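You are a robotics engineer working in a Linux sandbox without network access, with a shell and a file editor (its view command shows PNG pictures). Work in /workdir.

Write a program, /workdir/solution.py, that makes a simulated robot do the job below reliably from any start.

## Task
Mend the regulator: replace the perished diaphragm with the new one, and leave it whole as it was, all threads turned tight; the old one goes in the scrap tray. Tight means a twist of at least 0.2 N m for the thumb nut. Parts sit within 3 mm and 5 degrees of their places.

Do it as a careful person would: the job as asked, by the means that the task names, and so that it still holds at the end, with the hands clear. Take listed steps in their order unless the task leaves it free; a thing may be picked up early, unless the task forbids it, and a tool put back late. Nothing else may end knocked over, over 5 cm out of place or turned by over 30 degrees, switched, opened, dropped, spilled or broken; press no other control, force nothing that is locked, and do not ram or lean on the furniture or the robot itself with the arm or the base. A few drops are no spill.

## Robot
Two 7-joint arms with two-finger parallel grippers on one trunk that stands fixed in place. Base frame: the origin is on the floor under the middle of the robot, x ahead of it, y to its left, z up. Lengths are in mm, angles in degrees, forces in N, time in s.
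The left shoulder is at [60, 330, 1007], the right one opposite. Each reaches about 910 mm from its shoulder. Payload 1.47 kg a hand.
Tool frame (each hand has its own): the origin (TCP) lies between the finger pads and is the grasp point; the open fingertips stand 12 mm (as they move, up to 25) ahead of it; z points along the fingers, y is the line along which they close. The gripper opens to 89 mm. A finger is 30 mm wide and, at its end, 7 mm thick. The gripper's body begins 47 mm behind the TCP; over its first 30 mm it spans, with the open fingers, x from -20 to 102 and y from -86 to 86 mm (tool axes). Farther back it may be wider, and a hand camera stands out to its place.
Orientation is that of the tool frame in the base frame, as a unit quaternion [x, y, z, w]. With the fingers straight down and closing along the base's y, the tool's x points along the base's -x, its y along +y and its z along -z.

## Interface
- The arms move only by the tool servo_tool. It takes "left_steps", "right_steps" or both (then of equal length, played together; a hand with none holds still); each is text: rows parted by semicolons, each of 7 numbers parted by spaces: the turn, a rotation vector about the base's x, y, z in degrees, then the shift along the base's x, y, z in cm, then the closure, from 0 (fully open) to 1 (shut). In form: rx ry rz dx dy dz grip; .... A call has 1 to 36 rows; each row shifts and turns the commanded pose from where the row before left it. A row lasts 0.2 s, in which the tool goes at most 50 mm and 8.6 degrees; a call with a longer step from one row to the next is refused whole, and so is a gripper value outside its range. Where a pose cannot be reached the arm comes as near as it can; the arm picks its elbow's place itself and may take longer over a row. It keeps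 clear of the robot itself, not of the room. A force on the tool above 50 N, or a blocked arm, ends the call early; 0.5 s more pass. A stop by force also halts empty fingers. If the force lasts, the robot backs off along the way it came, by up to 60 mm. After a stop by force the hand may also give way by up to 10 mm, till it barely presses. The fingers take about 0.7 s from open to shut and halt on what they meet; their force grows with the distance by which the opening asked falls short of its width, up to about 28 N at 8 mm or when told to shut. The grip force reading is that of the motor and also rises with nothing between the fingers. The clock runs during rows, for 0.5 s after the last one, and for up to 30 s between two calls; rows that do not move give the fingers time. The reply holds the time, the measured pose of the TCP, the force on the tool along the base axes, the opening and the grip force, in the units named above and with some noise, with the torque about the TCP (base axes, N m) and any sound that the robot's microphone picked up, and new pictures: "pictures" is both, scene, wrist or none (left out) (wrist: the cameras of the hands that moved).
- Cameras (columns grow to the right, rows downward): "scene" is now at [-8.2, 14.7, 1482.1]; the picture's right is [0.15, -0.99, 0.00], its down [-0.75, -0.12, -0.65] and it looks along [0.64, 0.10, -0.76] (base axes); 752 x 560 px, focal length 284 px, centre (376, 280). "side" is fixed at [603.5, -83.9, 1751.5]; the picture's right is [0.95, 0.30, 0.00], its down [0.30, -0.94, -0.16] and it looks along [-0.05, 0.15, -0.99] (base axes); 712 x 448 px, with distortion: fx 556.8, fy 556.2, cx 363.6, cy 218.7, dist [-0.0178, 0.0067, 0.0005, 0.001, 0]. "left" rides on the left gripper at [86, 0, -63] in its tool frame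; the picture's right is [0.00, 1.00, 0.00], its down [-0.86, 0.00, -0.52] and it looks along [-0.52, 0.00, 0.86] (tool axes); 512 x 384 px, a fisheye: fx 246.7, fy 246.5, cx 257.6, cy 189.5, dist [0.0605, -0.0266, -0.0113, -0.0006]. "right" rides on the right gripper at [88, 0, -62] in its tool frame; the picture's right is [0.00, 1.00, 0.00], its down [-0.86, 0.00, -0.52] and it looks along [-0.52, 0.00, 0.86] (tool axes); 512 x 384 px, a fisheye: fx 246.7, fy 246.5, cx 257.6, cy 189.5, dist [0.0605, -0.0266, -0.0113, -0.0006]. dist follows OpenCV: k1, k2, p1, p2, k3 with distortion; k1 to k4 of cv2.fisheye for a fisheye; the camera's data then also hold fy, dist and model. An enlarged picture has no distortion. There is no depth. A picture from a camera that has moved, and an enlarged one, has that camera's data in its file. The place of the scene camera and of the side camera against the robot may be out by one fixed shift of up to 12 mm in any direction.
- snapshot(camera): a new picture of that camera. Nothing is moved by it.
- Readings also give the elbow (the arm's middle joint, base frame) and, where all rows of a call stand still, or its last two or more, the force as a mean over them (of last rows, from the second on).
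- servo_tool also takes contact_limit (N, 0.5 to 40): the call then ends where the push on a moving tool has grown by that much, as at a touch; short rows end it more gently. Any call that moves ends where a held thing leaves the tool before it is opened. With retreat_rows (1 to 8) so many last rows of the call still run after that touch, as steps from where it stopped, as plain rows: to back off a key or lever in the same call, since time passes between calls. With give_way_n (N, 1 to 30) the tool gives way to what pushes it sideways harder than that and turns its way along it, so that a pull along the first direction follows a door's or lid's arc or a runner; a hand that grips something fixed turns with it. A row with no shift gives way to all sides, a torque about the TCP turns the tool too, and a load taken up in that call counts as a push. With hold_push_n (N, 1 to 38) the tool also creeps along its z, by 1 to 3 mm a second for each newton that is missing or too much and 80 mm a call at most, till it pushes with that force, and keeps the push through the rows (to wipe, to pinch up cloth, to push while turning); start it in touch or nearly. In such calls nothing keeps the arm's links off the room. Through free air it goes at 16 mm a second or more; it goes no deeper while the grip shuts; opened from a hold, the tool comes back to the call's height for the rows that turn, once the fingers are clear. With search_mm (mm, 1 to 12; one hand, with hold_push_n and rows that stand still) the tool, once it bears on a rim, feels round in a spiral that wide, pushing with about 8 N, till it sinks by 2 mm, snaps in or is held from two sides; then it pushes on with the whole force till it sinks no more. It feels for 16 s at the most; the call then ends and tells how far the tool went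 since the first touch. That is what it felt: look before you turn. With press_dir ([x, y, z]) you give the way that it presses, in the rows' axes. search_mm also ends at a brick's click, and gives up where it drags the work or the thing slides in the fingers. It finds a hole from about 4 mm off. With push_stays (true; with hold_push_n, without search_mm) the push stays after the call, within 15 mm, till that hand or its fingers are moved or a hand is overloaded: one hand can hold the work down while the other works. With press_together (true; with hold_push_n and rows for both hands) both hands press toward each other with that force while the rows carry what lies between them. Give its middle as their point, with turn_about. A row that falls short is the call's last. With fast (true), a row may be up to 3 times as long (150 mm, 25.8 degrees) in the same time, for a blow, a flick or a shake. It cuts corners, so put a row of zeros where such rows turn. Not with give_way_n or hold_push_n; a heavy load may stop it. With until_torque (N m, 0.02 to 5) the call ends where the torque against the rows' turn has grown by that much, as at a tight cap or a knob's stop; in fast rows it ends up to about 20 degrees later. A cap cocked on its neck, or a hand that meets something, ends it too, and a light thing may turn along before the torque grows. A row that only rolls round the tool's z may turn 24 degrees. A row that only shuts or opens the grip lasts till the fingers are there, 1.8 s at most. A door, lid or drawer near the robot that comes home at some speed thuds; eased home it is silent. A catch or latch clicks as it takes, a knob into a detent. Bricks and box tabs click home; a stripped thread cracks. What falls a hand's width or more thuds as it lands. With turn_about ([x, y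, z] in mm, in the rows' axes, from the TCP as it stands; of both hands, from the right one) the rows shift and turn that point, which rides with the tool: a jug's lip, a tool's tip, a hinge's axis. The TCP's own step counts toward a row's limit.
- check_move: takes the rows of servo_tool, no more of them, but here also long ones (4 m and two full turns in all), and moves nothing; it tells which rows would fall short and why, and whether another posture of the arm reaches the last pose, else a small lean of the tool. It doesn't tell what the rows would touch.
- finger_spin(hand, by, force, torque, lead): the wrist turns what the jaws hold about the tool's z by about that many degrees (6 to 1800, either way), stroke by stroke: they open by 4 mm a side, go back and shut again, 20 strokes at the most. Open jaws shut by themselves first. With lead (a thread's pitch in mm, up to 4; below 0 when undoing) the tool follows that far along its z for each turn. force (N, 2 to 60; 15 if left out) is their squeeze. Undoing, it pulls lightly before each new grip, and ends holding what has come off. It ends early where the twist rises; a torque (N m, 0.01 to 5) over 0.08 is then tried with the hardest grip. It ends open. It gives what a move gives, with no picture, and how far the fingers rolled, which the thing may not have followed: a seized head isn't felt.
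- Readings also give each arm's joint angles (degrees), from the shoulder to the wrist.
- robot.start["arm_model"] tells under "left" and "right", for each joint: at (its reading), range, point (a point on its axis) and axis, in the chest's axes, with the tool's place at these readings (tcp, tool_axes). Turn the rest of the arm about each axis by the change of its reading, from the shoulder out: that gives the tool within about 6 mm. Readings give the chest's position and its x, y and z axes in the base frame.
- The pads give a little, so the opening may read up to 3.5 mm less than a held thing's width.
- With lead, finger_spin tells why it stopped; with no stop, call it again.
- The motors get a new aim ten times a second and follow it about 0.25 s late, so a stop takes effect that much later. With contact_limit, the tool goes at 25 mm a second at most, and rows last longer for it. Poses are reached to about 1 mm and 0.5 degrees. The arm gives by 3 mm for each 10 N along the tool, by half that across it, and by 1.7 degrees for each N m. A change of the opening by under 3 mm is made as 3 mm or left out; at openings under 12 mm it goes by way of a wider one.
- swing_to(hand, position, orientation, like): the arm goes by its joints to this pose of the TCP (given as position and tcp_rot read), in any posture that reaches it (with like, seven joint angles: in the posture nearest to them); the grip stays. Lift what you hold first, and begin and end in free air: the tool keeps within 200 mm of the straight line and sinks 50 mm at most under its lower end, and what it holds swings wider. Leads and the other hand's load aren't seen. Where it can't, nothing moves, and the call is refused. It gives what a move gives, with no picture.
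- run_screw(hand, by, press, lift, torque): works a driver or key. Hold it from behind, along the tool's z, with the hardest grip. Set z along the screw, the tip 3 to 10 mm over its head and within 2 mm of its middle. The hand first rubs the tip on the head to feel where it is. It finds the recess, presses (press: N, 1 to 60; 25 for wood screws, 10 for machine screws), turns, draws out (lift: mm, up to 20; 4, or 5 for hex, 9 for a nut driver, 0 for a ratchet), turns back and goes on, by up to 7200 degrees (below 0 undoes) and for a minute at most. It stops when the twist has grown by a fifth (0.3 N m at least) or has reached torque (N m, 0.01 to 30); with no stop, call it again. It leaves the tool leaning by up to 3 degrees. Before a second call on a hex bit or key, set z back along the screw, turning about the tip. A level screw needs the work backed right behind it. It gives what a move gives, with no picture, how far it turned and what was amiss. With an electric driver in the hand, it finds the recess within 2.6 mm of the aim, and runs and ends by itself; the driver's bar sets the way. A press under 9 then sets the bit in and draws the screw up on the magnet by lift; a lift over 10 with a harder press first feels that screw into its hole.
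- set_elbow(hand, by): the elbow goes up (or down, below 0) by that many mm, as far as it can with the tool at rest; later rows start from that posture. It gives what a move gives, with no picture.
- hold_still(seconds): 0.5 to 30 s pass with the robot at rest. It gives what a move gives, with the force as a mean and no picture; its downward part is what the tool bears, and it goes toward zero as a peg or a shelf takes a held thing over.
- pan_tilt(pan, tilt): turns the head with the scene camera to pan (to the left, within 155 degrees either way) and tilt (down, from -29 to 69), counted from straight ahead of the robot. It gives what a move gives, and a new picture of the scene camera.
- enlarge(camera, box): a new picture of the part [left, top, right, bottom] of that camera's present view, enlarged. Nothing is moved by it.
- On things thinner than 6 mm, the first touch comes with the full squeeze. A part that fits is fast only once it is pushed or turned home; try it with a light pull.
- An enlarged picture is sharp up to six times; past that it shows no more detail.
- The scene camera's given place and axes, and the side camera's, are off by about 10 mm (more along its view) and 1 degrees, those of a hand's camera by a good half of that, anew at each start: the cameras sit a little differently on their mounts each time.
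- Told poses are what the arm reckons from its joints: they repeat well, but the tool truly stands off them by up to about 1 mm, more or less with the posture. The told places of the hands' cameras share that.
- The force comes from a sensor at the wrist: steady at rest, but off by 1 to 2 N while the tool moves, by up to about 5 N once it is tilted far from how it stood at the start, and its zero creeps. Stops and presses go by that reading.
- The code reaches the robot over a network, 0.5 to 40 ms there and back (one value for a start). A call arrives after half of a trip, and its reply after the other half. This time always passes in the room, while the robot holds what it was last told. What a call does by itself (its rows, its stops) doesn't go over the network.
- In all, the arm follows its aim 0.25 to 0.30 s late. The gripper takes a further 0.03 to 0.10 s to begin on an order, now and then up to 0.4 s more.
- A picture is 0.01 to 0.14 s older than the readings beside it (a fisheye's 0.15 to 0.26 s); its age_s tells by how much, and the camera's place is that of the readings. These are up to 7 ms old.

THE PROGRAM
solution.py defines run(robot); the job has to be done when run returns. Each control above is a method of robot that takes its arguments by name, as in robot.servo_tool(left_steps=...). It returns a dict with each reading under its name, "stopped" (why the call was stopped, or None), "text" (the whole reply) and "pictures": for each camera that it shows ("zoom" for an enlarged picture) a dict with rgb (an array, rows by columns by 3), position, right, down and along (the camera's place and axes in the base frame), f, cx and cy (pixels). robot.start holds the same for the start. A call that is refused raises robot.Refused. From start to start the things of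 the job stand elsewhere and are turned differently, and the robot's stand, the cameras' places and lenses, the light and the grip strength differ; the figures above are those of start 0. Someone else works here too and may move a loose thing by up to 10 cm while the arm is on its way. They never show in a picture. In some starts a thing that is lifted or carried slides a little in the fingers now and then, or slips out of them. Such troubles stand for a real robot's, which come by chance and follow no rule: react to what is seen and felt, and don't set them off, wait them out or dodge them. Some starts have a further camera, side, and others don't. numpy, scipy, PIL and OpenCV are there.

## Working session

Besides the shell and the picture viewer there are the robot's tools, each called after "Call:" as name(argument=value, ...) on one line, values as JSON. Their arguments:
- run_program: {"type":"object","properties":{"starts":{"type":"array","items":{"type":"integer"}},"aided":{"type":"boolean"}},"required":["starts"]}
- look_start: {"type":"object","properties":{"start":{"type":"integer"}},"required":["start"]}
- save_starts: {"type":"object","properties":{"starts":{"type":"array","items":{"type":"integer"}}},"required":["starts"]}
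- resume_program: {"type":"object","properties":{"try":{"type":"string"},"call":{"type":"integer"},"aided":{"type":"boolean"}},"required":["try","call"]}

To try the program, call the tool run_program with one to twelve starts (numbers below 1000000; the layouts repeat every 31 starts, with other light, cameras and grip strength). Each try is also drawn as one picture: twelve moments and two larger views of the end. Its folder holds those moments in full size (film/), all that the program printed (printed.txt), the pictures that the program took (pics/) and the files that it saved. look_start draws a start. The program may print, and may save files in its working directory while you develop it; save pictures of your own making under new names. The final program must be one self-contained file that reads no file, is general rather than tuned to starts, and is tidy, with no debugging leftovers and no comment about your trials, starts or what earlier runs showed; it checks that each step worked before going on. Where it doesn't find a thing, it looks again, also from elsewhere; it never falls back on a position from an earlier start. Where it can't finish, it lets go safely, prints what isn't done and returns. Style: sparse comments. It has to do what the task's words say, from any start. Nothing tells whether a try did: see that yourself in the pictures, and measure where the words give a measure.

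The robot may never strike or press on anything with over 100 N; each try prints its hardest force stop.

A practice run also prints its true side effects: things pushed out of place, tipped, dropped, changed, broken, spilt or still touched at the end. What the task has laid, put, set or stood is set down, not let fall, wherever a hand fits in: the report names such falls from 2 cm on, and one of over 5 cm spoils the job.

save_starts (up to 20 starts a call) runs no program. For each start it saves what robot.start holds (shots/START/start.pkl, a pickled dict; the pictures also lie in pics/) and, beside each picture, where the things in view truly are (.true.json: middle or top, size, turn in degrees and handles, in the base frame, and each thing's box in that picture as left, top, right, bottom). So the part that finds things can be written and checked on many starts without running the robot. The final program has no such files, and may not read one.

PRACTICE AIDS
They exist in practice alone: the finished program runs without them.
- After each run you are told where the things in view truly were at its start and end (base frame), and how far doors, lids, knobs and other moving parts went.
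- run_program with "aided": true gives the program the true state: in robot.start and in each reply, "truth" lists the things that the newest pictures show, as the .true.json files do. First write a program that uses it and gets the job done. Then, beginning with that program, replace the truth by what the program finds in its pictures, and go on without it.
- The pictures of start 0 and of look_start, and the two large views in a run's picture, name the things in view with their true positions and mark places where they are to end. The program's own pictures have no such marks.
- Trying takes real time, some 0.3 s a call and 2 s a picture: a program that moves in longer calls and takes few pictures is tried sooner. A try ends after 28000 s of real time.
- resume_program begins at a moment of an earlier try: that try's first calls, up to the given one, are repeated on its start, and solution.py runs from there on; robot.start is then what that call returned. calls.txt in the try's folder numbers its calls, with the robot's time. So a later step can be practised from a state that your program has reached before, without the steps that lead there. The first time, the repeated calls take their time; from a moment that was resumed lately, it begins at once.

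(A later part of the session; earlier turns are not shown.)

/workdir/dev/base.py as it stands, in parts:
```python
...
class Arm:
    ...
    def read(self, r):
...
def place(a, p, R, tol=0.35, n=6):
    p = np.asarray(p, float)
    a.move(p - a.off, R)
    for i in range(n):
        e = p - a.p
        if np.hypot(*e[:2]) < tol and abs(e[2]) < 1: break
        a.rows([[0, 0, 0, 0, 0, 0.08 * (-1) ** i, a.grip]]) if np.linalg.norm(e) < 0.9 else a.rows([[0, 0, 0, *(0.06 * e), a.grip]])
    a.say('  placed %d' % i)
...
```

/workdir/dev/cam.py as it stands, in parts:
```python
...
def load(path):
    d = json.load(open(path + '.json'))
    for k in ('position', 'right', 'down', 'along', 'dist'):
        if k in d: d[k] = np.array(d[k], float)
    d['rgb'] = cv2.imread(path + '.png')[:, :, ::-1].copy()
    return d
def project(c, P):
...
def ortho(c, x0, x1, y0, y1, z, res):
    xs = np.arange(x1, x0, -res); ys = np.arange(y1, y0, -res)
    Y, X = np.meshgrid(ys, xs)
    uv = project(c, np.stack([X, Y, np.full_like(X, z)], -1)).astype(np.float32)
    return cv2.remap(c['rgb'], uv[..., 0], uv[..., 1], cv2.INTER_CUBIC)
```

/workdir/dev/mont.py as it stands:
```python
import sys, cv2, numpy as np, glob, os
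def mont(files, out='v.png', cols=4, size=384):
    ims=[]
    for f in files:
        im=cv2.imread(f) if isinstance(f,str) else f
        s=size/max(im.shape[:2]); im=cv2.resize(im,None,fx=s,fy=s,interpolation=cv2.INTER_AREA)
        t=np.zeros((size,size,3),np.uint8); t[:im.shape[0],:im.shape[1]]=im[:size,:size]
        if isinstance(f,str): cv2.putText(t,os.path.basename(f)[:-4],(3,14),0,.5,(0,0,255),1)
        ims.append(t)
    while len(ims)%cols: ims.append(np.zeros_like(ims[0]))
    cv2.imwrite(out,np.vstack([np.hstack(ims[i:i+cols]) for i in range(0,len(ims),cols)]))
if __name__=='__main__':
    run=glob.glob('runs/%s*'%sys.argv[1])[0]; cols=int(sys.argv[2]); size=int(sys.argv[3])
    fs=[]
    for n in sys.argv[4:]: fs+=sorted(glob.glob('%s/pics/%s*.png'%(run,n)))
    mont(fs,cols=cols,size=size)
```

Call:
run_program(starts=[0,1,2,3,4,5], aided=true)

```text
start 0: the program ran to its end; ended at 60 s after 45 calls; force stops 0; side effects: none; picture: runs/012_start0/film.png
truly, at the start (base frame, mm): new diaphragm middle [608.0, -197.0, 751.0], turned -146.0 degrees; regulator cover middle [655.0, -20.0, 814.0], turned -90.0 degrees; thumb nut middle [655.0, 24.0, 816.0], turned -90.0 degrees; thumb nut middle [655.0, -64.0, 816.0], turned -90.0 degrees; scrap top [655.0, 250.0, 744.0], turned -90.0 degrees
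truly, at the end (base frame, mm): new diaphragm middle [608.0, -197.0, 751.0], turned -146.0 degrees; regulator cover middle [655.0, -20.0, 814.0], turned -90.0 degrees; thumb nut middle [655.0, 24.0, 816.0], turned -90.0 degrees; thumb nut middle [655.0, -64.0, 816.0], turned -110.0 degrees; scrap top [655.0, 250.0, 744.0], turned -90.0 degrees; milk bar leaflet middle [896.0, -235.0, 873.0], turned 90.0 degrees; scrap tray middle [655.0, 250.0, 754.0], turned -90.0 degrees; regulator leaflet middle [884.0, 242.0, 873.0], turned -89.0 degrees
  placed 0 t=5.1 p [654.9 -64.3 869.8] yaw -60.1 tilt [-0.27 -0.24] f [-0.2  0.  -0.1] tq [-0.01 -0.03  0.01] w 36.0 0.0 q [  42.   45.  -28.   73.   21.   68. -106.] 
shut t=8.2 p [654.7 -64.3 835.6] yaw -59.6 tilt [-0.11 -0.2 ] f [-0.4  0.1 -0.1] tq [-0.04  0.02  0.05] w 25.2 27.5 q [  43.   47.  -28.   75.   22.   64. -108.] 
lim 0.2 yaw -68.8 [-0.03  0.    0.02] 25.2 28.0 nut -100.0 stopped in row 4 (right hand): the torque grew by the amount asked; the commanded pose is now the measured one
lim 0.25 yaw -65.5 [-0.04 -0.08 -0.16] 24.8 27.9 nut -102.0 stopped in row 4 (right hand): the torque grew by the amount asked; the commanded pose is now the measured one
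lim 0.3 yaw -68.7 [-0.01  0.04 -0.16] 24.8 27.9 nut -103.0 stopped in row 4 (right hand): the torque grew by the amount asked; the commanded pose is now the measured one
lim 0.35 yaw -72.0 [-0.14  0.14  0.03] 24.8 27.7 nut -106.0 stopped in row 5 (right hand): the torque grew by the amount asked; the commanded pose is now the measured one
lim 0.4 yaw -75.3 [-0.02  0.   -0.04] 24.8 28.2 nut -108.0 stopped in row 6 (right hand): the torque grew by the amount asked; the commanded pose is now the measured one
lim 0.5 yaw -104.8 [-0.05  0.04 -0.04] 25.2 27.9 nut -109.0 
lim 0.5 yaw -104.8 [-0.01 -0.04  0.  ] 25.2 27.8 nut -110.0 
spin {'by': 30, 'torque': 0.4, 'lead': 1} t=57.6 p [654.6 -63.7 834.8] yaw -109.8 tilt [0.03 0.16] f [ 0.3  0.  -0.2] tq [-0.01  0.05  0.  ] w 37.6 0.1 q [ 38.  45. -20.  76.  16.  62. -54.] fingers rolled: 30.0 | strokes: 1
-110.0

start 1: the program ran to its end; ended at 72 s after 48 calls; force stops 0; side effects: none; picture: runs/012_start1/film.png
truly, at the start (base frame, mm): new diaphragm middle [617.0, -86.0, 751.0], turned -117.0 degrees; regulator cover middle [705.0, 80.0, 814.0], turned -90.0 degrees; thumb nut middle [705.0, 124.0, 816.0], turned -90.0 degrees; thumb nut middle [705.0, 36.0, 816.0], turned -90.0 degrees; scrap top [705.0, 350.0, 744.0], turned -90.0 degrees; scrap tray middle [705.0, 350.0, 754.0], turned -90.0 degrees
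truly, at the end (base frame, mm): new diaphragm middle [617.0, -86.0, 751.0], turned -117.0 degrees; regulator cover middle [705.0, 80.0, 814.0], turned -90.0 degrees; thumb nut middle [705.0, 124.0, 816.0], turned -90.0 degrees; thumb nut middle [705.0, 36.0, 816.0], turned -90.0 degrees; scrap top [705.0, 350.0, 744.0], turned -90.0 degrees; milk bar leaflet middle [946.0, -135.0, 873.0], turned 90.0 degrees; regulator leaflet middle [887.0, 306.0, 873.0], turned -90.0 degrees; scrap tray middle [705.0, 350.0, 754.0], turned -90.0 degrees
  placed 2 t=6.8 p [679.8  16.2 904.5] yaw -76.2 tilt [0.12 0.34] f [-0.5  0.  -0.3] tq [-0.01 -0.08  0.  ] w 35.5 0.1 q [ 31.  68. -12.  22.  11.  90. -77.] right hand out of reach, approached as far as the arm can: row 1 (row 1: the arm is stretched; short by 27.0 mm and 0.0 degrees)
shut t=10.1 p [679.5  16.5 869.2] yaw -76.2 tilt [0.12 0.34] f [-0.2  0.   0.3] tq [-0.01 -0.04  0.  ] w 0.0 22.6 q [ 32.  61.  -7.  39.   7.  79. -77.] 
lim 0.2 yaw -121.0 [-0.04 -0.06  0.  ] 0.0 22.5 nut -90.0 
lim 0.25 yaw -120.9 [-0.01 -0.01  0.01] 0.0 22.9 nut -90.0 
lim 0.3 yaw -121.0 [-0.02 -0.12  0.01] 0.0 22.8 nut -90.0 
lim 0.35 yaw -121.2 [ 0.   -0.03  0.01] 0.0 22.5 nut -90.0 
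lim 0.4 yaw -120.8 [-0.02  0.    0.  ] 0.0 22.7 nut -90.0 
lim 0.5 yaw -121.0 [-0.03  0.    0.  ] 0.0 23.0 nut -90.0 
lim 0.5 yaw -120.9 [-0.02 -0.06  0.01] 0.0 22.8 nut -90.0 
spin {'by': 30, 'torque': 0.4, 'lead': 1} t=70.0 p [679.5  16.7 868.8] yaw -96.2 tilt [0.57 0.05] f [-0.4  0.5 -0.1] tq [-0.07 -0.07  0.01] w 0.0 21.8 q [ 32.  61.  -8.  40.   7.  79. -57.] fingers rolled: 0.0 | strokes: 0 | stopped: the jaws are shut, and hold nothing
-90.0

start 2: the program ran to its end; ended at 63 s after 48 calls; force stops 0; side effects: none; picture: runs/012_start2/film.png
truly, at the start (base frame, mm): new diaphragm middle [744.0, -109.0, 751.0], turned -40.0 degrees; regulator cover middle [655.0, -120.0, 814.0], turned -90.0 degrees; thumb nut middle [655.0, -76.0, 816.0], turned -90.0 degrees; thumb nut middle [655.0, -164.0, 816.0], turned -90.0 degrees; scrap top [655.0, 150.0, 744.0], turned -90.0 degrees; scrap tray middle [655.0, 150.0, 754.0], turned -90.0 degrees
truly, at the end (base frame, mm): new diaphragm middle [744.0, -109.0, 751.0], turned -40.0 degrees; regulator cover middle [655.0, -120.0, 814.0], turned -90.0 degrees; thumb nut middle [655.0, -76.0, 816.0], turned -90.0 degrees; thumb nut middle [655.0, -164.0, 816.0], turned -112.0 degrees; scrap top [655.0, 150.0, 744.0], turned -90.0 degrees; milk bar leaflet middle [896.0, -335.0, 873.0], turned 90.0 degrees; scrap tray middle [655.0, 150.0, 754.0], turned -90.0 degrees; regulator leaflet middle [867.0, 176.0, 873.0], turned -91.0 degrees
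  placed 2 t=7.5 p [ 655.1 -164.8  869.6] yaw -60.0 tilt [ 0.04 -0.16] f [-0.1  0.1  0. ] tq [ 0.   -0.01 -0.01] w 35.6 0.1 q [ 156.  -50. -122.   84.  -44.   71.  -80.] 
shut t=10.7 p [ 654.7 -164.1  835.1] yaw -60.0 tilt [ 0.04 -0.16] f [-0.9 -0.2  0. ] tq [ 0.03 -0.14  0.04] w 25.2 28.1 q [ 156.  -52. -124.   86.  -45.   67.  -80.] 
lim 0.2 yaw -66.6 [ 0.   -0.01 -0.03] 25.2 27.9 nut -97.0 stopped in row 3 (right hand): the torque grew by the amount asked; the commanded pose is now the measured one
lim 0.25 yaw -65.8 [-0.07  0.06 -0.21] 24.8 27.5 nut -101.0 stopped in row 3 (right hand): the torque grew by the amount asked; the commanded pose is now the measured one
lim 0.3 yaw -68.4 [ 0.    0.04 -0.22] 24.8 27.7 nut -104.0 stopped in row 4 (right hand): the torque grew by the amount asked; the commanded pose is now the measured one
lim 0.35 yaw -71.2 [ 0.   -0.04 -0.18] 24.8 27.9 nut -106.0 stopped in row 5 (right hand): the torque grew by the amount asked; the commanded pose is now the measured one
lim 0.4 yaw -74.4 [ 0.02  0.   -0.12] 24.8 27.9 nut -108.0 stopped in row 6 (right hand): the torque grew by the amount asked; the commanded pose is now the measured one
lim 0.5 yaw -105.0 [-0.06  0.    0.05] 25.2 27.8 nut -111.0 
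lim 0.5 yaw -104.8 [-0.02 -0.02  0.07] 25.2 27.8 nut -112.0 
spin {'by': 30, 'torque': 0.4, 'lead': 1} t=60.0 p [ 655.3 -162.2  834.4] yaw -109.7 tilt [0.09 0.07] f [-0.2  0.3  0.4] tq [-0.05 -0.02  0.  ] w 37.6 0.1 q [ 154.  -56. -117.   85.  -52.   70.  -27.] fingers rolled: 30.0 | strokes: 1
-112.0

start 3: the program ran to its end; ended at 65 s after 48 calls; force stops 0; side effects: none; picture: runs/012_start3/film.png
truly, at the start (base frame, mm): new diaphragm middle [626.0, -127.0, 751.0], turned 99.0 degrees; regulator cover middle [655.0, 30.0, 814.0], turned -90.0 degrees; thumb nut middle [655.0, 74.0, 816.0], turned -90.0 degrees; thumb nut middle [655.0, -14.0, 816.0], turned -90.0 degrees; scrap top [655.0, 300.0, 744.0], turned -90.0 degrees
truly, at the end (base frame, mm): new diaphragm middle [626.0, -127.0, 751.0], turned 99.0 degrees; regulator cover middle [655.0, 30.0, 814.0], turned -90.0 degrees; thumb nut middle [655.0, 74.0, 816.0], turned -90.0 degrees; thumb nut middle [655.0, -14.0, 816.0], turned -108.0 degrees; scrap top [655.0, 300.0, 744.0], turned -90.0 degrees; milk bar leaflet middle [896.0, -185.0, 873.0], turned 90.0 degrees; scrap tray middle [655.0, 300.0, 754.0], turned -90.0 degrees; regulator leaflet middle [883.0, 277.0, 873.0], turned -96.0 degrees
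  placed 2 t=7.5 p [654.7 -13.6 870.4] yaw -59.9 tilt [ 0.26 -0.02] f [0.  0.1 0.2] tq [-0.01  0.    0.01] w 35.6 0.1 q [ 33.  47.  -9.  65.   7.  69. -95.] 
shut t=10.7 p [655.1 -13.7 835.5] yaw -59.9 tilt [ 0.26 -0.02] f [0.8 0.4 0.2] tq [-0.03  0.02  0.01] w 25.2 22.5 q [ 33.  49.  -8.  67.   7.  64. -95.] 
lim 0.2 yaw -67.0 [-0.04  0.03  0.02] 25.2 22.9 nut -98.0 stopped in row 3 (right hand): the torque grew by the amount asked; the commanded pose is now the measured one
lim 0.25 yaw -65.4 [ 0.   -0.14 -0.1 ] 24.8 22.5 nut -101.0 stopped in row 3 (right hand): the torque grew by the amount asked; the commanded pose is now the measured one
lim 0.3 yaw -69.1 [-0.07  0.03 -0.06] 24.8 23.1 nut -103.0 stopped in row 4 (right hand): the torque grew by the amount asked; the commanded pose is now the measured one
lim 0.35 yaw -72.2 [-0.01 -0.02 -0.07] 24.8 22.8 nut -105.0 stopped in row 5 (right hand): the torque grew by the amount asked; the commanded pose is now the measured one
lim 0.4 yaw -104.8 [0.01 0.01 0.09] 24.8 22.7 nut -106.0 
lim 0.5 yaw -104.8 [-0.02  0.    0.08] 24.8 22.8 nut -107.0 
lim 0.5 yaw -104.9 [-0.03 -0.2   0.03] 24.8 23.0 nut -107.0 
spin {'by': 30, 'torque': 0.4, 'lead': 1} t=62.5 p [656.2 -13.6 835.4] yaw -109.7 tilt [0.19 0.13] f [-0.2  0.3  0.2] tq [-0.06 -0.04  0.  ] w 38.8 0.0 q [ 31.  49.  -6.  66.   5.  64. -45.] fingers rolled: 30.0 | strokes: 1
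-108.0

start 4: the program ran to its end; ended at 63 s after 47 calls; force stops 0; side effects: none; picture: runs/012_start4/film.png
truly, at the start (base frame, mm): new diaphragm middle [608.0, -302.0, 751.0], turned -122.0 degrees; regulator cover middle [655.0, -20.0, 814.0], turned -90.0 degrees; thumb nut middle [655.0, 24.0, 816.0], turned -90.0 degrees; thumb nut middle [655.0, -64.0, 816.0], turned -90.0 degrees; scrap top [655.0, 250.0, 744.0], turned -90.0 degrees; scrap tray middle [655.0, 250.0, 754.0], turned -90.0 degrees
truly, at the end (base frame, mm): new diaphragm middle [608.0, -302.0, 751.0], turned -122.0 degrees; regulator cover middle [655.0, -20.0, 814.0], turned -90.0 degrees; thumb nut middle [655.0, 24.0, 816.0], turned -90.0 degrees; thumb nut middle [655.0, -64.0, 816.0], turned -110.0 degrees; scrap top [655.0, 250.0, 744.0], turned -90.0 degrees; milk bar leaflet middle [896.0, -235.0, 873.0], turned 90.0 degrees; scrap tray middle [655.0, 250.0, 754.0], turned -90.0 degrees; regulator leaflet middle [884.0, 252.0, 873.0], turned -97.0 degrees
  placed 2 t=6.8 p [655.2 -64.  870.1] yaw -60.0 tilt [-0.06 -0.1 ] f [-0.1  0.1  0. ] tq [-0.03 -0.01  0.01] w 36.0 0.0 q [  38.   43.  -21.   73.   15.   66. -104.] 
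shut t=9.9 p [655.1 -64.  835.3] yaw -60.0 tilt [-0.21 -0.14] f [-0.7 -0.3  0.4] tq [-0.03  0.04  0.03] w 25.2 28.1 q [  37.   45.  -20.   76.   16.   62. -104.] 
lim 0.2 yaw -67.7 [-0.04  0.02  0.01] 25.2 28.0 nut -98.0 stopped in row 4 (right hand): the torque grew by the amount asked; the commanded pose is now the measured one
lim 0.25 yaw -65.3 [-0.02 -0.03 -0.2 ] 24.9 28.0 nut -101.0 stopped in row 3 (right hand): the torque grew by the amount asked; the commanded pose is now the measured one
lim 0.3 yaw -68.8 [-0.03 -0.12 -0.09] 24.9 28.1 nut -103.0 stopped in row 4 (right hand): the torque grew by the amount asked; the commanded pose is now the measured one
lim 0.35 yaw -71.4 [ 0.    0.02 -0.11] 24.9 27.9 nut -106.0 stopped in row 5 (right hand): the torque grew by the amount asked; the commanded pose is now the measured one
lim 0.4 yaw -75.7 [-0.04 -0.09 -0.02] 25.2 27.3 nut -108.0 stopped in row 6 (right hand): the torque grew by the amount asked; the commanded pose is now the measured one
lim 0.5 yaw -105.1 [ 0.02  0.02 -0.03] 25.2 28.0 nut -109.0 
lim 0.5 yaw -105.0 [-0.1   0.12 -0.07] 25.2 28.0 nut -110.0 
spin {'by': 30, 'torque': 0.4, 'lead': 1} t=61.3 p [654.4 -63.8 835. ] yaw -110.0 tilt [-0.16  0.03] f [0. 0. 0.] tq [-0.01  0.    0.  ] w 37.7 0.0 q [ 34.  44. -15.  76.  12.  61. -52.] fingers rolled: 30.0 | strokes: 1
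-110.0

start 5: the program ran to its end; ended at 60 s after 48 calls; force stops 0; side effects: none; picture: runs/012_start5/film.png
truly, at the start (base frame, mm): new diaphragm middle [593.0, -282.0, 751.0], turned -88.0 degrees; regulator cover middle [655.0, -70.0, 814.0], turned -90.0 degrees; thumb nut middle [655.0, -26.0, 816.0], turned -90.0 degrees; thumb nut middle [655.0, -114.0, 816.0], turned -90.0 degrees; scrap top [655.0, 200.0, 744.0], turned -90.0 degrees; scrap tray middle [655.0, 200.0, 754.0], turned -90.0 degrees
truly, at the end (base frame, mm): new diaphragm middle [593.0, -282.0, 751.0], turned -88.0 degrees; regulator cover middle [655.0, -70.0, 814.0], turned -90.0 degrees; thumb nut middle [655.0, -26.0, 816.0], turned -90.0 degrees; thumb nut middle [655.0, -114.0, 816.0], turned -111.0 degrees; scrap top [655.0, 200.0, 744.0], turned -90.0 degrees; milk bar leaflet middle [896.0, -285.0, 873.0], turned 90.0 degrees; scrap tray middle [655.0, 200.0, 754.0], turned -90.0 degrees; regulator leaflet middle [873.0, 181.0, 873.0], turned -83.0 degrees
  placed 2 t=7.4 p [ 654.9 -113.3  870.6] yaw -60.1 tilt [ 0.1  -0.06] f [ 0.1 -0.1 -0.1] tq [0.01 0.02 0.  ] w 35.5 0.0 q [  50.   46.  -45.   80.   33.   68. -118.] 
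shut t=10.5 p [ 654.7 -113.7  835.1] yaw -60.1 tilt [ 0.1  -0.06] f [-0.5  0.   1.1] tq [ 0.04 -0.07  0.  ] w 25.4 28.3 q [  51.   48.  -44.   81.   35.   64. -119.] 
lim 0.2 yaw -66.1 [-0.01  0.01  0.08] 25.4 28.0 nut -97.0 stopped in row 3 (right hand): the torque grew by the amount asked; the commanded pose is now the measured one
lim 0.25 yaw -67.2 [ 0.05 -0.14 -0.12] 25.0 27.9 nut -102.0 stopped in row 3 (right hand): the torque grew by the amount asked; the commanded pose is now the measured one
lim 0.3 yaw -68.1 [ 0.03  0.05 -0.18] 25.0 27.6 nut -104.0 stopped in row 4 (right hand): the torque grew by the amount asked; the commanded pose is now the measured one
lim 0.35 yaw -71.8 [-0.02 -0.13 -0.08] 25.0 28.1 nut -106.0 stopped in row 5 (right hand): the torque grew by the amount asked; the commanded pose is now the measured one
lim 0.4 yaw -75.4 [ 0.02 -0.06 -0.05] 25.0 27.9 nut -108.0 stopped in row 6 (right hand): the torque grew by the amount asked; the commanded pose is now the measured one
lim 0.5 yaw -105.0 [ 0.02 -0.07 -0.01] 25.4 28.2 nut -110.0 
lim 0.5 yaw -105.0 [0.03 0.03 0.03] 25.4 27.7 nut -111.0 
spin {'by': 30, 'torque': 0.4, 'lead': 1} t=58.5 p [ 655.8 -111.5  835.5] yaw -109.8 tilt [-0.09 -0.07] f [ 0.2 -0.1  0. ] tq [0.02 0.03 0.  ] w 37.4 0.1 q [ 47.  46. -38.  81.  30.  63. -66.] fingers rolled: 30.0 | strokes: 1
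-111.0
```

```bash
cd /workdir; cat > dev/o2.py <<'EOF'
import sys; sys.path.insert(0,'dev')
from cam import *
from scipy.optimize import least_squares
from scipy.spatial.transform import Rotation as Rot
# rough hand-eye from nut holes picked automatically
names=['004','006','008','011','013','016','018','028','115']
cs=[load('runs/008_start0/pics/%s_zoom'%n) for n in names]
N=np.array([[655,-64,824.],[655,24,824.]])
obs=[]
for n,c in zip(names,cs):
    g=cv2.GaussianBlur(c['rgb'][...,0].astype(np.float32),(0,0),1)
    for k in range(2):
        if n=='115' and k==0: continue
        uv=project(c,N[k]); d=np.linalg.norm(N[k]-c['position']); s=c['f']/d
        if not (30<uv[0]<480 and 30<uv[1]<480): continue
        resp=cv2.GaussianBlur(g,(0,0),6*s)-cv2.GaussianBlur(g,(0,0),1.8*s)
        yel=c['rgb'][...,1].astype(np.float32)-c['rgb'][...,2]; yel=cv2.GaussianBlur(yel,(0,0),6*s)
        Y,X=np.mgrid[:512,:512]; resp=resp*np.clip(yel,0,40); resp[np.hypot(X-uv[0],Y-uv[1])>11*s]=-1e9
        v,u=np.unravel_index(resp.argmax(),resp.shape); obs.append((c,k,np.array([u+.5,v+.5])))
def fixed(c,x):
    R=np.array([c['right'],c['down'],c['along']]).T; c=dict(c); c['position']=c['position']+R@x[:3]
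    R=R@Rot.from_rotvec(x[3:6],degrees=True).as_matrix(); c['right'],c['down'],c['along']=R.T; return c
f=lambda x: np.concatenate([project(fixed(c,x),N[k]+[*x[6:8],0])-uv for c,k,uv in obs])
r=least_squares(f,np.zeros(8),loss='soft_l1'); print(r.x.round(2), r.fun.round(1))
np.save('dev/fix0.npy',r.x)
def top(name,z,half=62,res=0.125,ctr=(655,-20),run='008'):
    c=fixed(load('runs/%s_start0/pics/%s_zoom'%(run,name)),r.x); c['cx']-=.5; c['cy']-=.5
    x,y=ctr[0]+r.x[6],ctr[1]+r.x[7]
    m=ortho(c,x-half*0.6,x+half*0.6,y-half,y+half,z,res)[:,:,::-1].copy()
    for k in range(-60,61,10):
        u=int((half-k)/res); cv2.line(m,(u,0),(u,m.shape[0]),(255,255,255) if k else (0,0,255),1); cv2.putText(m,str(k),(u+2,12),0,.4,(0,255,255))
        v=int((half*.6-k)/res); cv2.line(m,(0,v),(m.shape[1],v),(255,255,255) if k else (0,0,255),1); cv2.putText(m,str(k),(2,v-2),0,.4,(0,255,255))
    return m
cv2.imwrite('v.png',np.vstack([np.hstack([top('197',808.),top('008',824.)]),np.hstack([top('216',800.),top('299',799.,run='009')])]))
EOF
python3 dev/o2.py
```

```text
[-3.46  8.4  -9.45 -0.31  0.18  0.08 -0.4  -0.79] [ 0.8 -0.3  0.1  0.   0.2 -0.7 -1.1 -0.6 -0.4  1.3 -2.9  1.   0.2 -0.
  1.6 -1.1 -0.6  0.2 -0.8 -0.1 -0.  -0.   0.3 -0.5  1.2 -0.6 -0.3  0.8
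  0.5  0.4]
```

View /workdir/v.png

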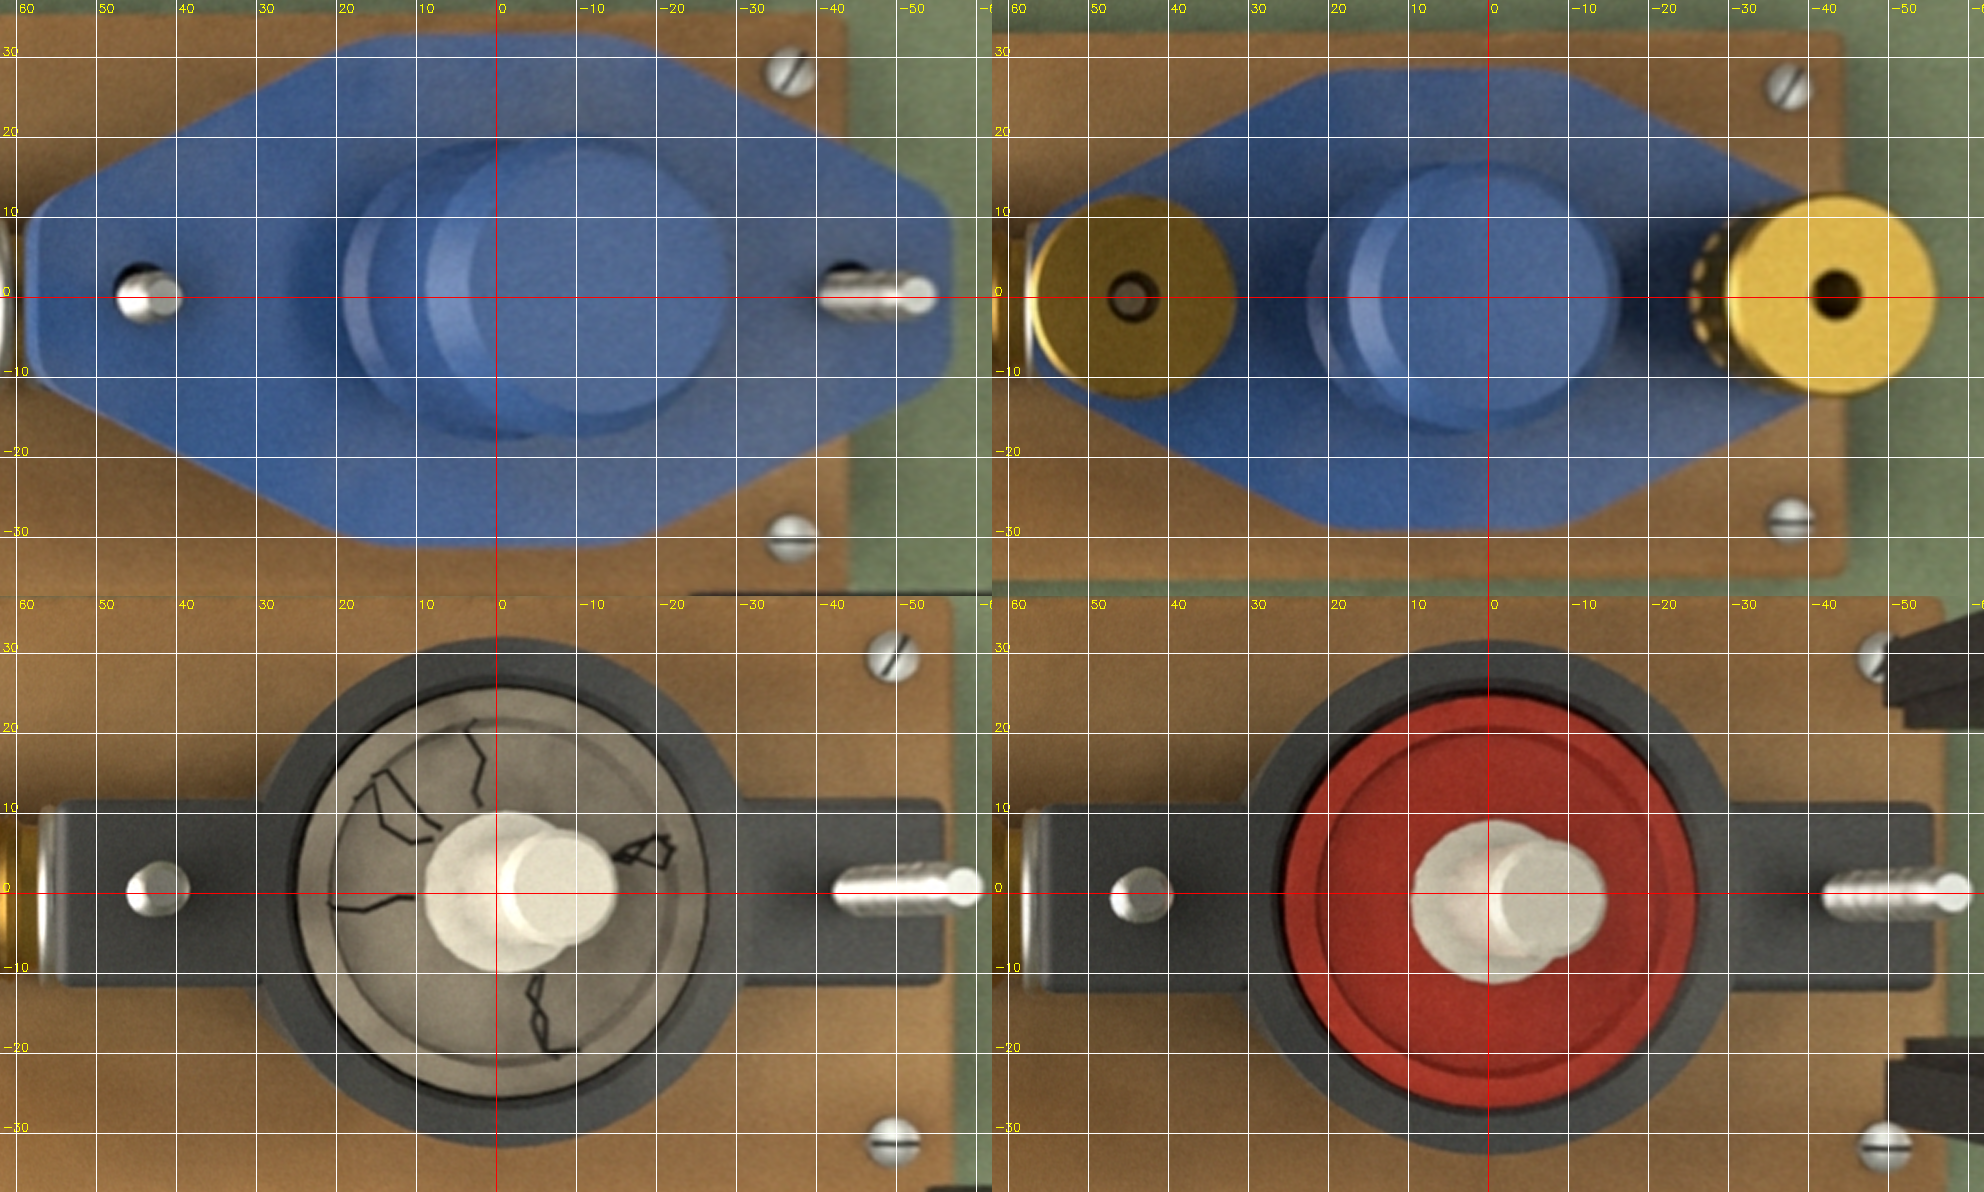

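```bash
cd /workdir; mkdir -p src; cat > src/a_geom.py <<'EOF'
"""Replaces the diaphragm of the water regulator."""
import math

import cv2
import numpy as np
from scipy.optimize import least_squares
from scipy.spatial.transform import Rotation

UP = np.array([0., 0., 1.])


class Trouble(Exception):
    """A step could not be done."""


# Poses are 4 x 4 matrices in mm; angles are in degrees.

def pose(at=(0, 0, 0), turn=(0, 0, 0)):
    m = np.eye(4)
    m[:3, :3] = Rotation.from_rotvec(np.array(turn, float), degrees=True).as_matrix()
    m[:3, 3] = at
    return m


def flat(at, yaw=0.):
    return pose(at, (0, 0, yaw))


def hand_pose(at, yaw):
    """Fingers down; at yaw 0 the hand camera is on the robot's side."""
    return flat(at, yaw) @ pose(turn=(0, 180, 0))


def place_of(m):
    return m[:3, 3].copy()


def shifted(m, by):
    return pose(by) @ m


def turned(m, turn, about=None):
    about = place_of(m) if about is None else np.asarray(about)
    return pose(about, turn) @ pose(-about) @ m


def apply(m, points):
    return np.asarray(points, float) @ m[:3, :3].T + m[:3, 3]


def inverse(m):
    return np.linalg.inv(m)


def turn_between(a, b):
    return Rotation.from_matrix(b[:3, :3] @ a[:3, :3].T).as_rotvec(degrees=True)


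def wrap(angle, period=360):
    return (angle + period / 2) % period - period / 2


def yaw_of(m):
    return math.degrees(math.atan2(m[1, 0], m[0, 0]))


def hand_yaw(m):
    return math.degrees(math.atan2(-m[0, 1], m[1, 1]))


def tilt_of(m):
    return math.degrees(math.acos(np.clip(m[2, 2], -1, 1)))


def heading(yaw):
    return np.array([math.cos(math.radians(yaw)), math.sin(math.radians(yaw)), 0.])


def apart(a, b):
    return float(np.linalg.norm(np.asarray(a)[:2] - np.asarray(b)[:2]))

EOF
cat > src/b_shapes.py <<'EOF'

class Shape:
    """Convex prisms that hide what is behind them, and the rims that show as edges."""

    def __init__(self):
        self.points, self.tangents, self.solids = np.zeros((0, 3)), np.zeros((0, 3)), []

    def _rims(self, points, tangents, heights):
        for z in heights:
            self.points = np.vstack([self.points, np.c_[points, np.full(len(points), z)]])
            self.tangents = np.vstack([self.tangents, np.c_[tangents, np.zeros(len(points))]])

    def _solid(self, normals, offsets, low, high):
        planes = np.c_[normals, np.zeros(len(normals)), offsets]
        self.solids.append(np.vstack([planes, [0, 0, 1, high], [0, 0, -1, -low]]))

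    def ring(self, radius, *heights, x=0.):
        a = np.linspace(0, 2 * np.pi, int(24 + 2 * radius), endpoint=False)
        out = np.c_[np.cos(a), np.sin(a)]
        self._rims(out * radius + [x, 0], out[:, ::-1] * [-1, 1], heights)
        return self

    def cylinder(self, radius, low, high, x=0.):
        a = np.linspace(0, 2 * np.pi, 24, endpoint=False)
        self._solid(np.c_[np.cos(a), np.sin(a)], radius + x * np.cos(a), low, high)
        return self

    def outline(self, corners, *heights, skip=4.):
        corners = np.array(corners, float)
        for a, b in zip(corners, np.roll(corners, -1, 0)):
            length = np.linalg.norm(b - a)
            steps = np.linspace(skip, length - skip, int(length / 2.5))[:, None]
            along = (b - a) / length
            self._rims(a + steps * along, np.tile(along, (len(steps), 1)), heights)
        return self

    def prism(self, corners, low, high):
        corners = np.array(corners, float)
        normals = (np.roll(corners, -1, 0) - corners)[:, ::-1] * [1, -1]
        normals /= np.linalg.norm(normals, axis=1)[:, None]
        self._solid(normals, (normals * corners).sum(1), low, high)
        return self

    def add(self, other, at):
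        self.points = np.vstack([self.points, apply(at, other.points)])
        self.tangents = np.vstack([self.tangents, other.tangents @ at[:3, :3].T])
        for planes in other.solids:
            normals = planes[:, :3] @ at[:3, :3].T
            self.solids.append(np.c_[normals, planes[:, 3] + normals @ at[:3, 3]])
        return self

    def hides(self, eye, points):
        hidden = np.zeros(len(points), bool)
        for planes in self.solids:
            inside = planes[:, 3] - 0.25 - points @ planes[:, :3].T
            rate = (eye - points) @ planes[:, :3].T + 1e-9
            t = inside / rate
            enter = np.where(rate < 0, t, 0).max(1)
            leave = np.where(rate > 0, t, 1).min(1)
            hidden |= enter < leave
        return hidden


def box(x0, x1, y0, y1):
    return [(x1, y0), (x1, y1), (x0, y1), (x0, y0)]

EOF
cat > src/c_vision.py <<'EOF'

class View:
    """A picture and its camera; mount corrects the camera's told place."""

    def __init__(self, picture, mount=None):
        self.picture = picture
        self.rgb = picture['rgb']
        self.told = np.eye(4)
        self.told[:3] = np.array([picture[k] for k in ('right', 'down', 'along', 'position')]).T
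        self.mount = np.eye(4) if mount is None else mount
        self.blockers = Shape()
        self._lab = None

    @property
    def camera(self):
        return self.told @ self.mount

    @property
    def eye(self):
        return place_of(self.camera)

    @property
    def lab(self):
        if self._lab is None:
            lab = cv2.cvtColor(self.rgb.astype(np.float32) / 255, cv2.COLOR_RGB2Lab)
            self._lab = cv2.GaussianBlur(lab, (0, 0), 1.0)
        return self._lab

    def pixels(self, points, camera=None):
        camera = self.camera if camera is None else camera
        x, y, z = np.moveaxis((np.asarray(points, float) - camera[:3, 3]) @ camera[:3, :3], -1, 0)
        p = self.picture
        if p.get('model') == 'fisheye':
            r = np.hypot(x, y) + 1e-9
            angle = np.minimum(np.arctan2(r, z), 1.4)
            scale = angle * np.polyval([*p['dist'][::-1], 1], angle ** 2) / r
        else:
            scale = 1 / np.maximum(z, 1e-3)
        return np.stack([p['f'] * x * scale + p['cx'] - 0.5,
                         p.get('fy', p['f']) * y * scale + p['cy'] - 0.5], -1)

    def shows(self, pixels, margin=2):
        size = np.array(self.rgb.shape[1::-1])
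        return ((pixels > margin) & (pixels < size - 1 - margin)).all(-1)

    def pixels_per_mm(self, point):
        return self.picture['f'] / np.linalg.norm(point - self.eye)

    def edges(self, shape, at):
        """The shape's visible edge points, their pixels and their normals in the picture."""
        points = apply(at, shape.points)
        pixels = self.pixels(points)
        along = self.pixels(apply(at, shape.points + 0.1 * shape.tangents)) - pixels
        normals = along[:, ::-1] * [1, -1] / (np.linalg.norm(along, axis=1)[:, None] + 1e-9)
        seen = self.shows(pixels) & ~self.blockers.hides(self.eye, points)
        seen &= ~shape.hides(apply(inverse(at), self.eye), shape.points)
        return shape.points[seen], pixels[seen], normals[seen]

    def nearest_edges(self, pixels, normals, window):
        """Offset and contrast of the strongest colour step along each normal."""
        steps = np.arange(-math.ceil(window) - 2, math.ceil(window) + 2.1, 0.5)
        profile = sample(self.lab, pixels[:, None] + normals[:, None] * steps[:, None])
        slope = np.linalg.norm(profile[:, 4:] - profile[:, :-4], axis=2) / 2
        steps = steps[2:-2]
        peak = np.zeros_like(slope)
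        peak[:, 1:-1] = slope[:, 1:-1] * ((slope[:, 1:-1] >= slope[:, :-2]) & (slope[:, 1:-1] >= slope[:, 2:]))
        best = np.clip((peak * np.exp(-0.5 * (steps / window) ** 2)).argmax(1), 1, len(steps) - 2)
        rows = np.arange(len(best))
        a, b, c = (slope[rows, best + k] for k in (-1, 0, 1))
        fine = np.clip(0.5 * (a - c) / np.minimum(a - 2 * b + c, -1e-6), -1, 1)
        return steps[best] + 0.5 * fine, peak[rows, best]


def sample(image, pixels):
    return cv2.remap(image, pixels.astype(np.float32), None, cv2.INTER_LINEAR, borderMode=cv2.BORDER_REPLICATE)


def nudged(m, change, axes):
    """m shifted and turned about its own origin by six numbers given along axes."""
    return shifted(turned(m, axes @ change[3:]), axes @ change[:3])


def fit(shape, start, views, freedom, windows=(2.5, 1.2, 0.7), axes=np.eye(3), mount_freedom=(0,) * 6):
    """Fits a shape's pose, and perhaps the camera mount, to the edges in the views.

    freedom tells how far each of the six numbers may be off. Returns the pose and the
    share of the visible edge points that lie on an edge of the pictures.
    """
    spread = np.array([*freedom, *mount_freedom], float)
    free = spread > 0
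    mount = views[0].mount

    def unpack(x):
        change = np.zeros(12)
        change[free] = x * spread[free]
        return nudged(start, change[:6], axes), mount @ pose(change[6:9], change[9:])

    def misses(x):
        at, new_mount = unpack(x)
        return np.concatenate([((view.pixels(apply(at, points), view.told @ new_mount) - goals) * normals).sum(1)
                               for view, points, goals, normals in matches])

    x, at, support = np.zeros(free.sum()), start, 0.
    for window in windows:
        matches, contrast = [], []
        for view in views:
            points, pixels, normals = view.edges(shape, at)
            if len(points) < 20:
                return start, 0.
            scale = view.pixels_per_mm(place_of(at))
            offsets, strength = view.nearest_edges(pixels, normals, max(window * scale, 2.))
            matches.append((view, points, pixels + normals * offsets[:, None], normals / scale))
            contrast.append(strength)
        contrast = np.concatenate(contrast)
        weight = np.clip((contrast - 0.5) / 2.5, 0, 1)
        for _ in range(3):
            trust = weight / np.sqrt(1 + (misses(x) / (0.25 * window)) ** 2) / 0.5
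            x = least_squares(lambda x: np.r_[misses(x) * trust, x], x, method='lm', max_nfev=60).x
        at, new_mount = unpack(x)
        for view in views:
            view.mount = new_mount
        support = float(np.mean((np.abs(misses(x)) < 0.5) & (contrast > 1.2)))
    return at, support


def scan(shape, guesses, view, radius, step=1.):
    """Slides each guess about horizontally; returns the pose that lies best on edges."""
    scale = view.pixels_per_mm(place_of(guesses[0]))
    blur = max(0.5 * step * scale, 0.6)
    smooth = cv2.GaussianBlur(view.lab, (0, 0), blur)
    gy, gx = np.gradient(smooth, axis=(0, 1))
    tensor = np.dstack([(gx * gx).sum(2), (gx * gy).sum(2), (gy * gy).sum(2)]) * (1 + blur ** 2)
    line = np.arange(-radius, radius + step / 2, step)
    shifts = np.array([(x, y, 0) for x in line for y in line if math.hypot(x, y) <= radius + step])
    best, best_score = guesses[0], -1.
    for guess in guesses:
        points, _, n = view.edges(shape, guess)
        if len(points) < 20:
            continue
        pixels = view.pixels(apply(guess, points) + shifts[:, None])
        xx, xy, yy = np.moveaxis(sample(tensor, pixels), -1, 0)
        across = xx * n[:, 0] ** 2 + 2 * xy * n[:, 0] * n[:, 1] + yy * n[:, 1] ** 2
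        score = (across ** 2 / (xx + yy + 1e-6) / (xx + yy + 20) * view.shows(pixels)).mean(1)
        if score.max() > best_score:
            best, best_score = shifted(guess, shifts[score.argmax()]), score.max()
    return best

EOF
cat > dev/off.py <<'EOF'
import sys, json, glob, time
sys.path.insert(0,'/workdir/dev')
import cam
for f in sorted(glob.glob('/workdir/src/[abc]_*.py')): exec(open(f).read())
def V(run,name,mount=None):
    p=glob.glob('/workdir/runs/%s*/pics/%s*.png'%(run,name))[0][:-4]
    return View(cam.load(p),mount)
def draw(view,shape,at,zoom=2,col=(0,0,255),im=None):
    if im is None: im=cv2.resize(view.rgb[:,:,::-1],None,fx=zoom,fy=zoom,interpolation=cv2.INTER_CUBIC)
    _,px,n=view.edges(shape,at)
    for u in px: cv2.circle(im,tuple(np.round(((u+.5)*zoom-.5)*16).astype(int)),20,col,-1,cv2.LINE_AA,4)
    return im
def show(m): return 'at %s yaw %.2f tilt %s'%(place_of(m).round(2),yaw_of(m),np.degrees(m[:2,2]).round(2))
def showm(m): return '%s %s'%(place_of(m).round(2),turn_between(np.eye(4),m).round(2))
np.set_printoptions(suppress=True,linewidth=200)
EOF
cat > dev/o3.py <<'EOF'
exec(open('/workdir/dev/off.py').read())
from mont import mont
x=np.load('dev/fix0.npy'); mount=pose(x[:3],x[3:6])
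def shapes(d):
    rn,rh,zk,L,e,s,W,rb,zb,rt,ztop=d
    nut=Shape().ring(rn,16).ring(rh,16).cylinder(13,zk,16).cylinder(8,0,6)
    oc=[(L,-e),(L,e),(s,W),(-s,W),(-L,e),(-L,-e),(-s,-W),(s,-W)]
    cover=Shape().outline(oc,0,ztop).prism(oc,0,ztop).cylinder(rb,8,zb).ring(rb,zb).cylinder(rt,8,28).ring(rt,28)
    return nut,cover,Shape().add(cover,pose()).add(nut,pose((44,0,8))).add(nut,pose((-44,0,8)))
d=np.array([12.6,3.3,6,57,11.5,16,32,17,25,14.3,8])
views=[V('008',n,mount) for n in ['004','006','008','011','013','016','018']]
at=flat((654.6,-20.8,800),-90)
t=time.time()
at,s=fit(shapes(d)[2],at,views,(5,5,0,0,0,3),mount_freedom=(8,8,8,1,1,1),windows=(2.5,1.2,.7,.7)); print(time.time()-t,show(at),s,showm(views[0].mount))
def cost(d):
    sh=shapes(d)[2]; tot=0;n=0
    for v in views:
        p,px,nn=v.edges(sh,at); sc=v.pixels_per_mm(place_of(at)); o,c=v.nearest_edges(px,nn,1.*sc)
        w=np.clip((c-.5)/2.5,0,1); tot+=(w*np.exp(-.5*(o/sc/.25)**2)).sum(); n+=len(p)
    return tot/n
for it in range(3):
    for k in range(len(d)):
        if k==2: continue
        ds=np.arange(-.8,.81,.1)*(2 if k in(4,5,8) else 1); cs=[]
        for e in ds:
            dd=d.copy(); dd[k]+=e; cs.append(cost(dd))
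        d[k]+=ds[np.argmax(cs)]
    at,s=fit(shapes(d)[2],at,views,(5,5,0,0,0,3),mount_freedom=(8,8,8,1,1,1),windows=(1.2,.7,.7)); print(d.round(2),cost(d),show(at),s,showm(views[0].mount))
for v in views:
    a,s=fit(shapes(d)[2],at,[v],(5,5,5,0,0,3),windows=(1.2,.7)); print(show(a),s)
np.save('dev/mount0.npy',views[0].mount)
mont([draw(v,shapes(d)[2],at)[200:1000,100:900] for v in (views[0],views[1],views[2],views[6])],cols=2,size=800)
EOF
python3 dev/o3.py
```

```text
0.4281437397003174 at [654.65 -20.95 800.  ] yaw -90.41 tilt [0. 0.] 0.6864406779661016 [-3.77  9.11 -9.61] [-0.18  0.19  0.68]
[12.6  3.1  6.  57.2 11.5 16.2 32.1 17.  24.2 14.   8. ] 0.5091046037135298 at [654.63 -20.99 800.  ] yaw -90.42 tilt [0. 0.] 0.7405226352594774 [-3.73  9.01 -9.9 ] [-0.22  0.18  0.67]
[12.6  3.1  6.  57.2 11.3 16.4 32.2 17.1 24.  13.9  8. ] 0.5187268632833878 at [654.62 -21.01 800.  ] yaw -90.42 tilt [0. 0.] 0.7374404107077375 [ -3.74   9.   -10.04] [-0.23  0.18  0.66]
[12.6  3.1  6.  57.4 11.1 16.4 32.2 17.1 24.  13.9  8. ] 0.5204559044528755 at [654.62 -21.01 800.  ] yaw -90.41 tilt [0. 0.] 0.7446730345334313 [ -3.71   9.   -10.01] [-0.23  0.17  0.65]
at [654.48 -20.93 800.93] yaw -90.54 tilt [0. 0.] 0.762962962962963
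at [654.49 -21.06 800.18] yaw -90.31 tilt [0. 0.] 0.7917737789203085
at [654.95 -20.84 799.47] yaw -90.32 tilt [0. 0.] 0.8359788359788359
at [654.65 -20.87 800.13] yaw -90.47 tilt [0. 0.] 0.8
at [654.58 -21.09 800.06] yaw -90.46 tilt [0. 0.] 0.7382716049382716
at [654.58 -20.85 800.3 ] yaw -90.37 tilt [0. 0.] 0.8140096618357487
at [654.59 -21.31 799.3 ] yaw -90.35 tilt [0. 0.] 0.827485380116959
```

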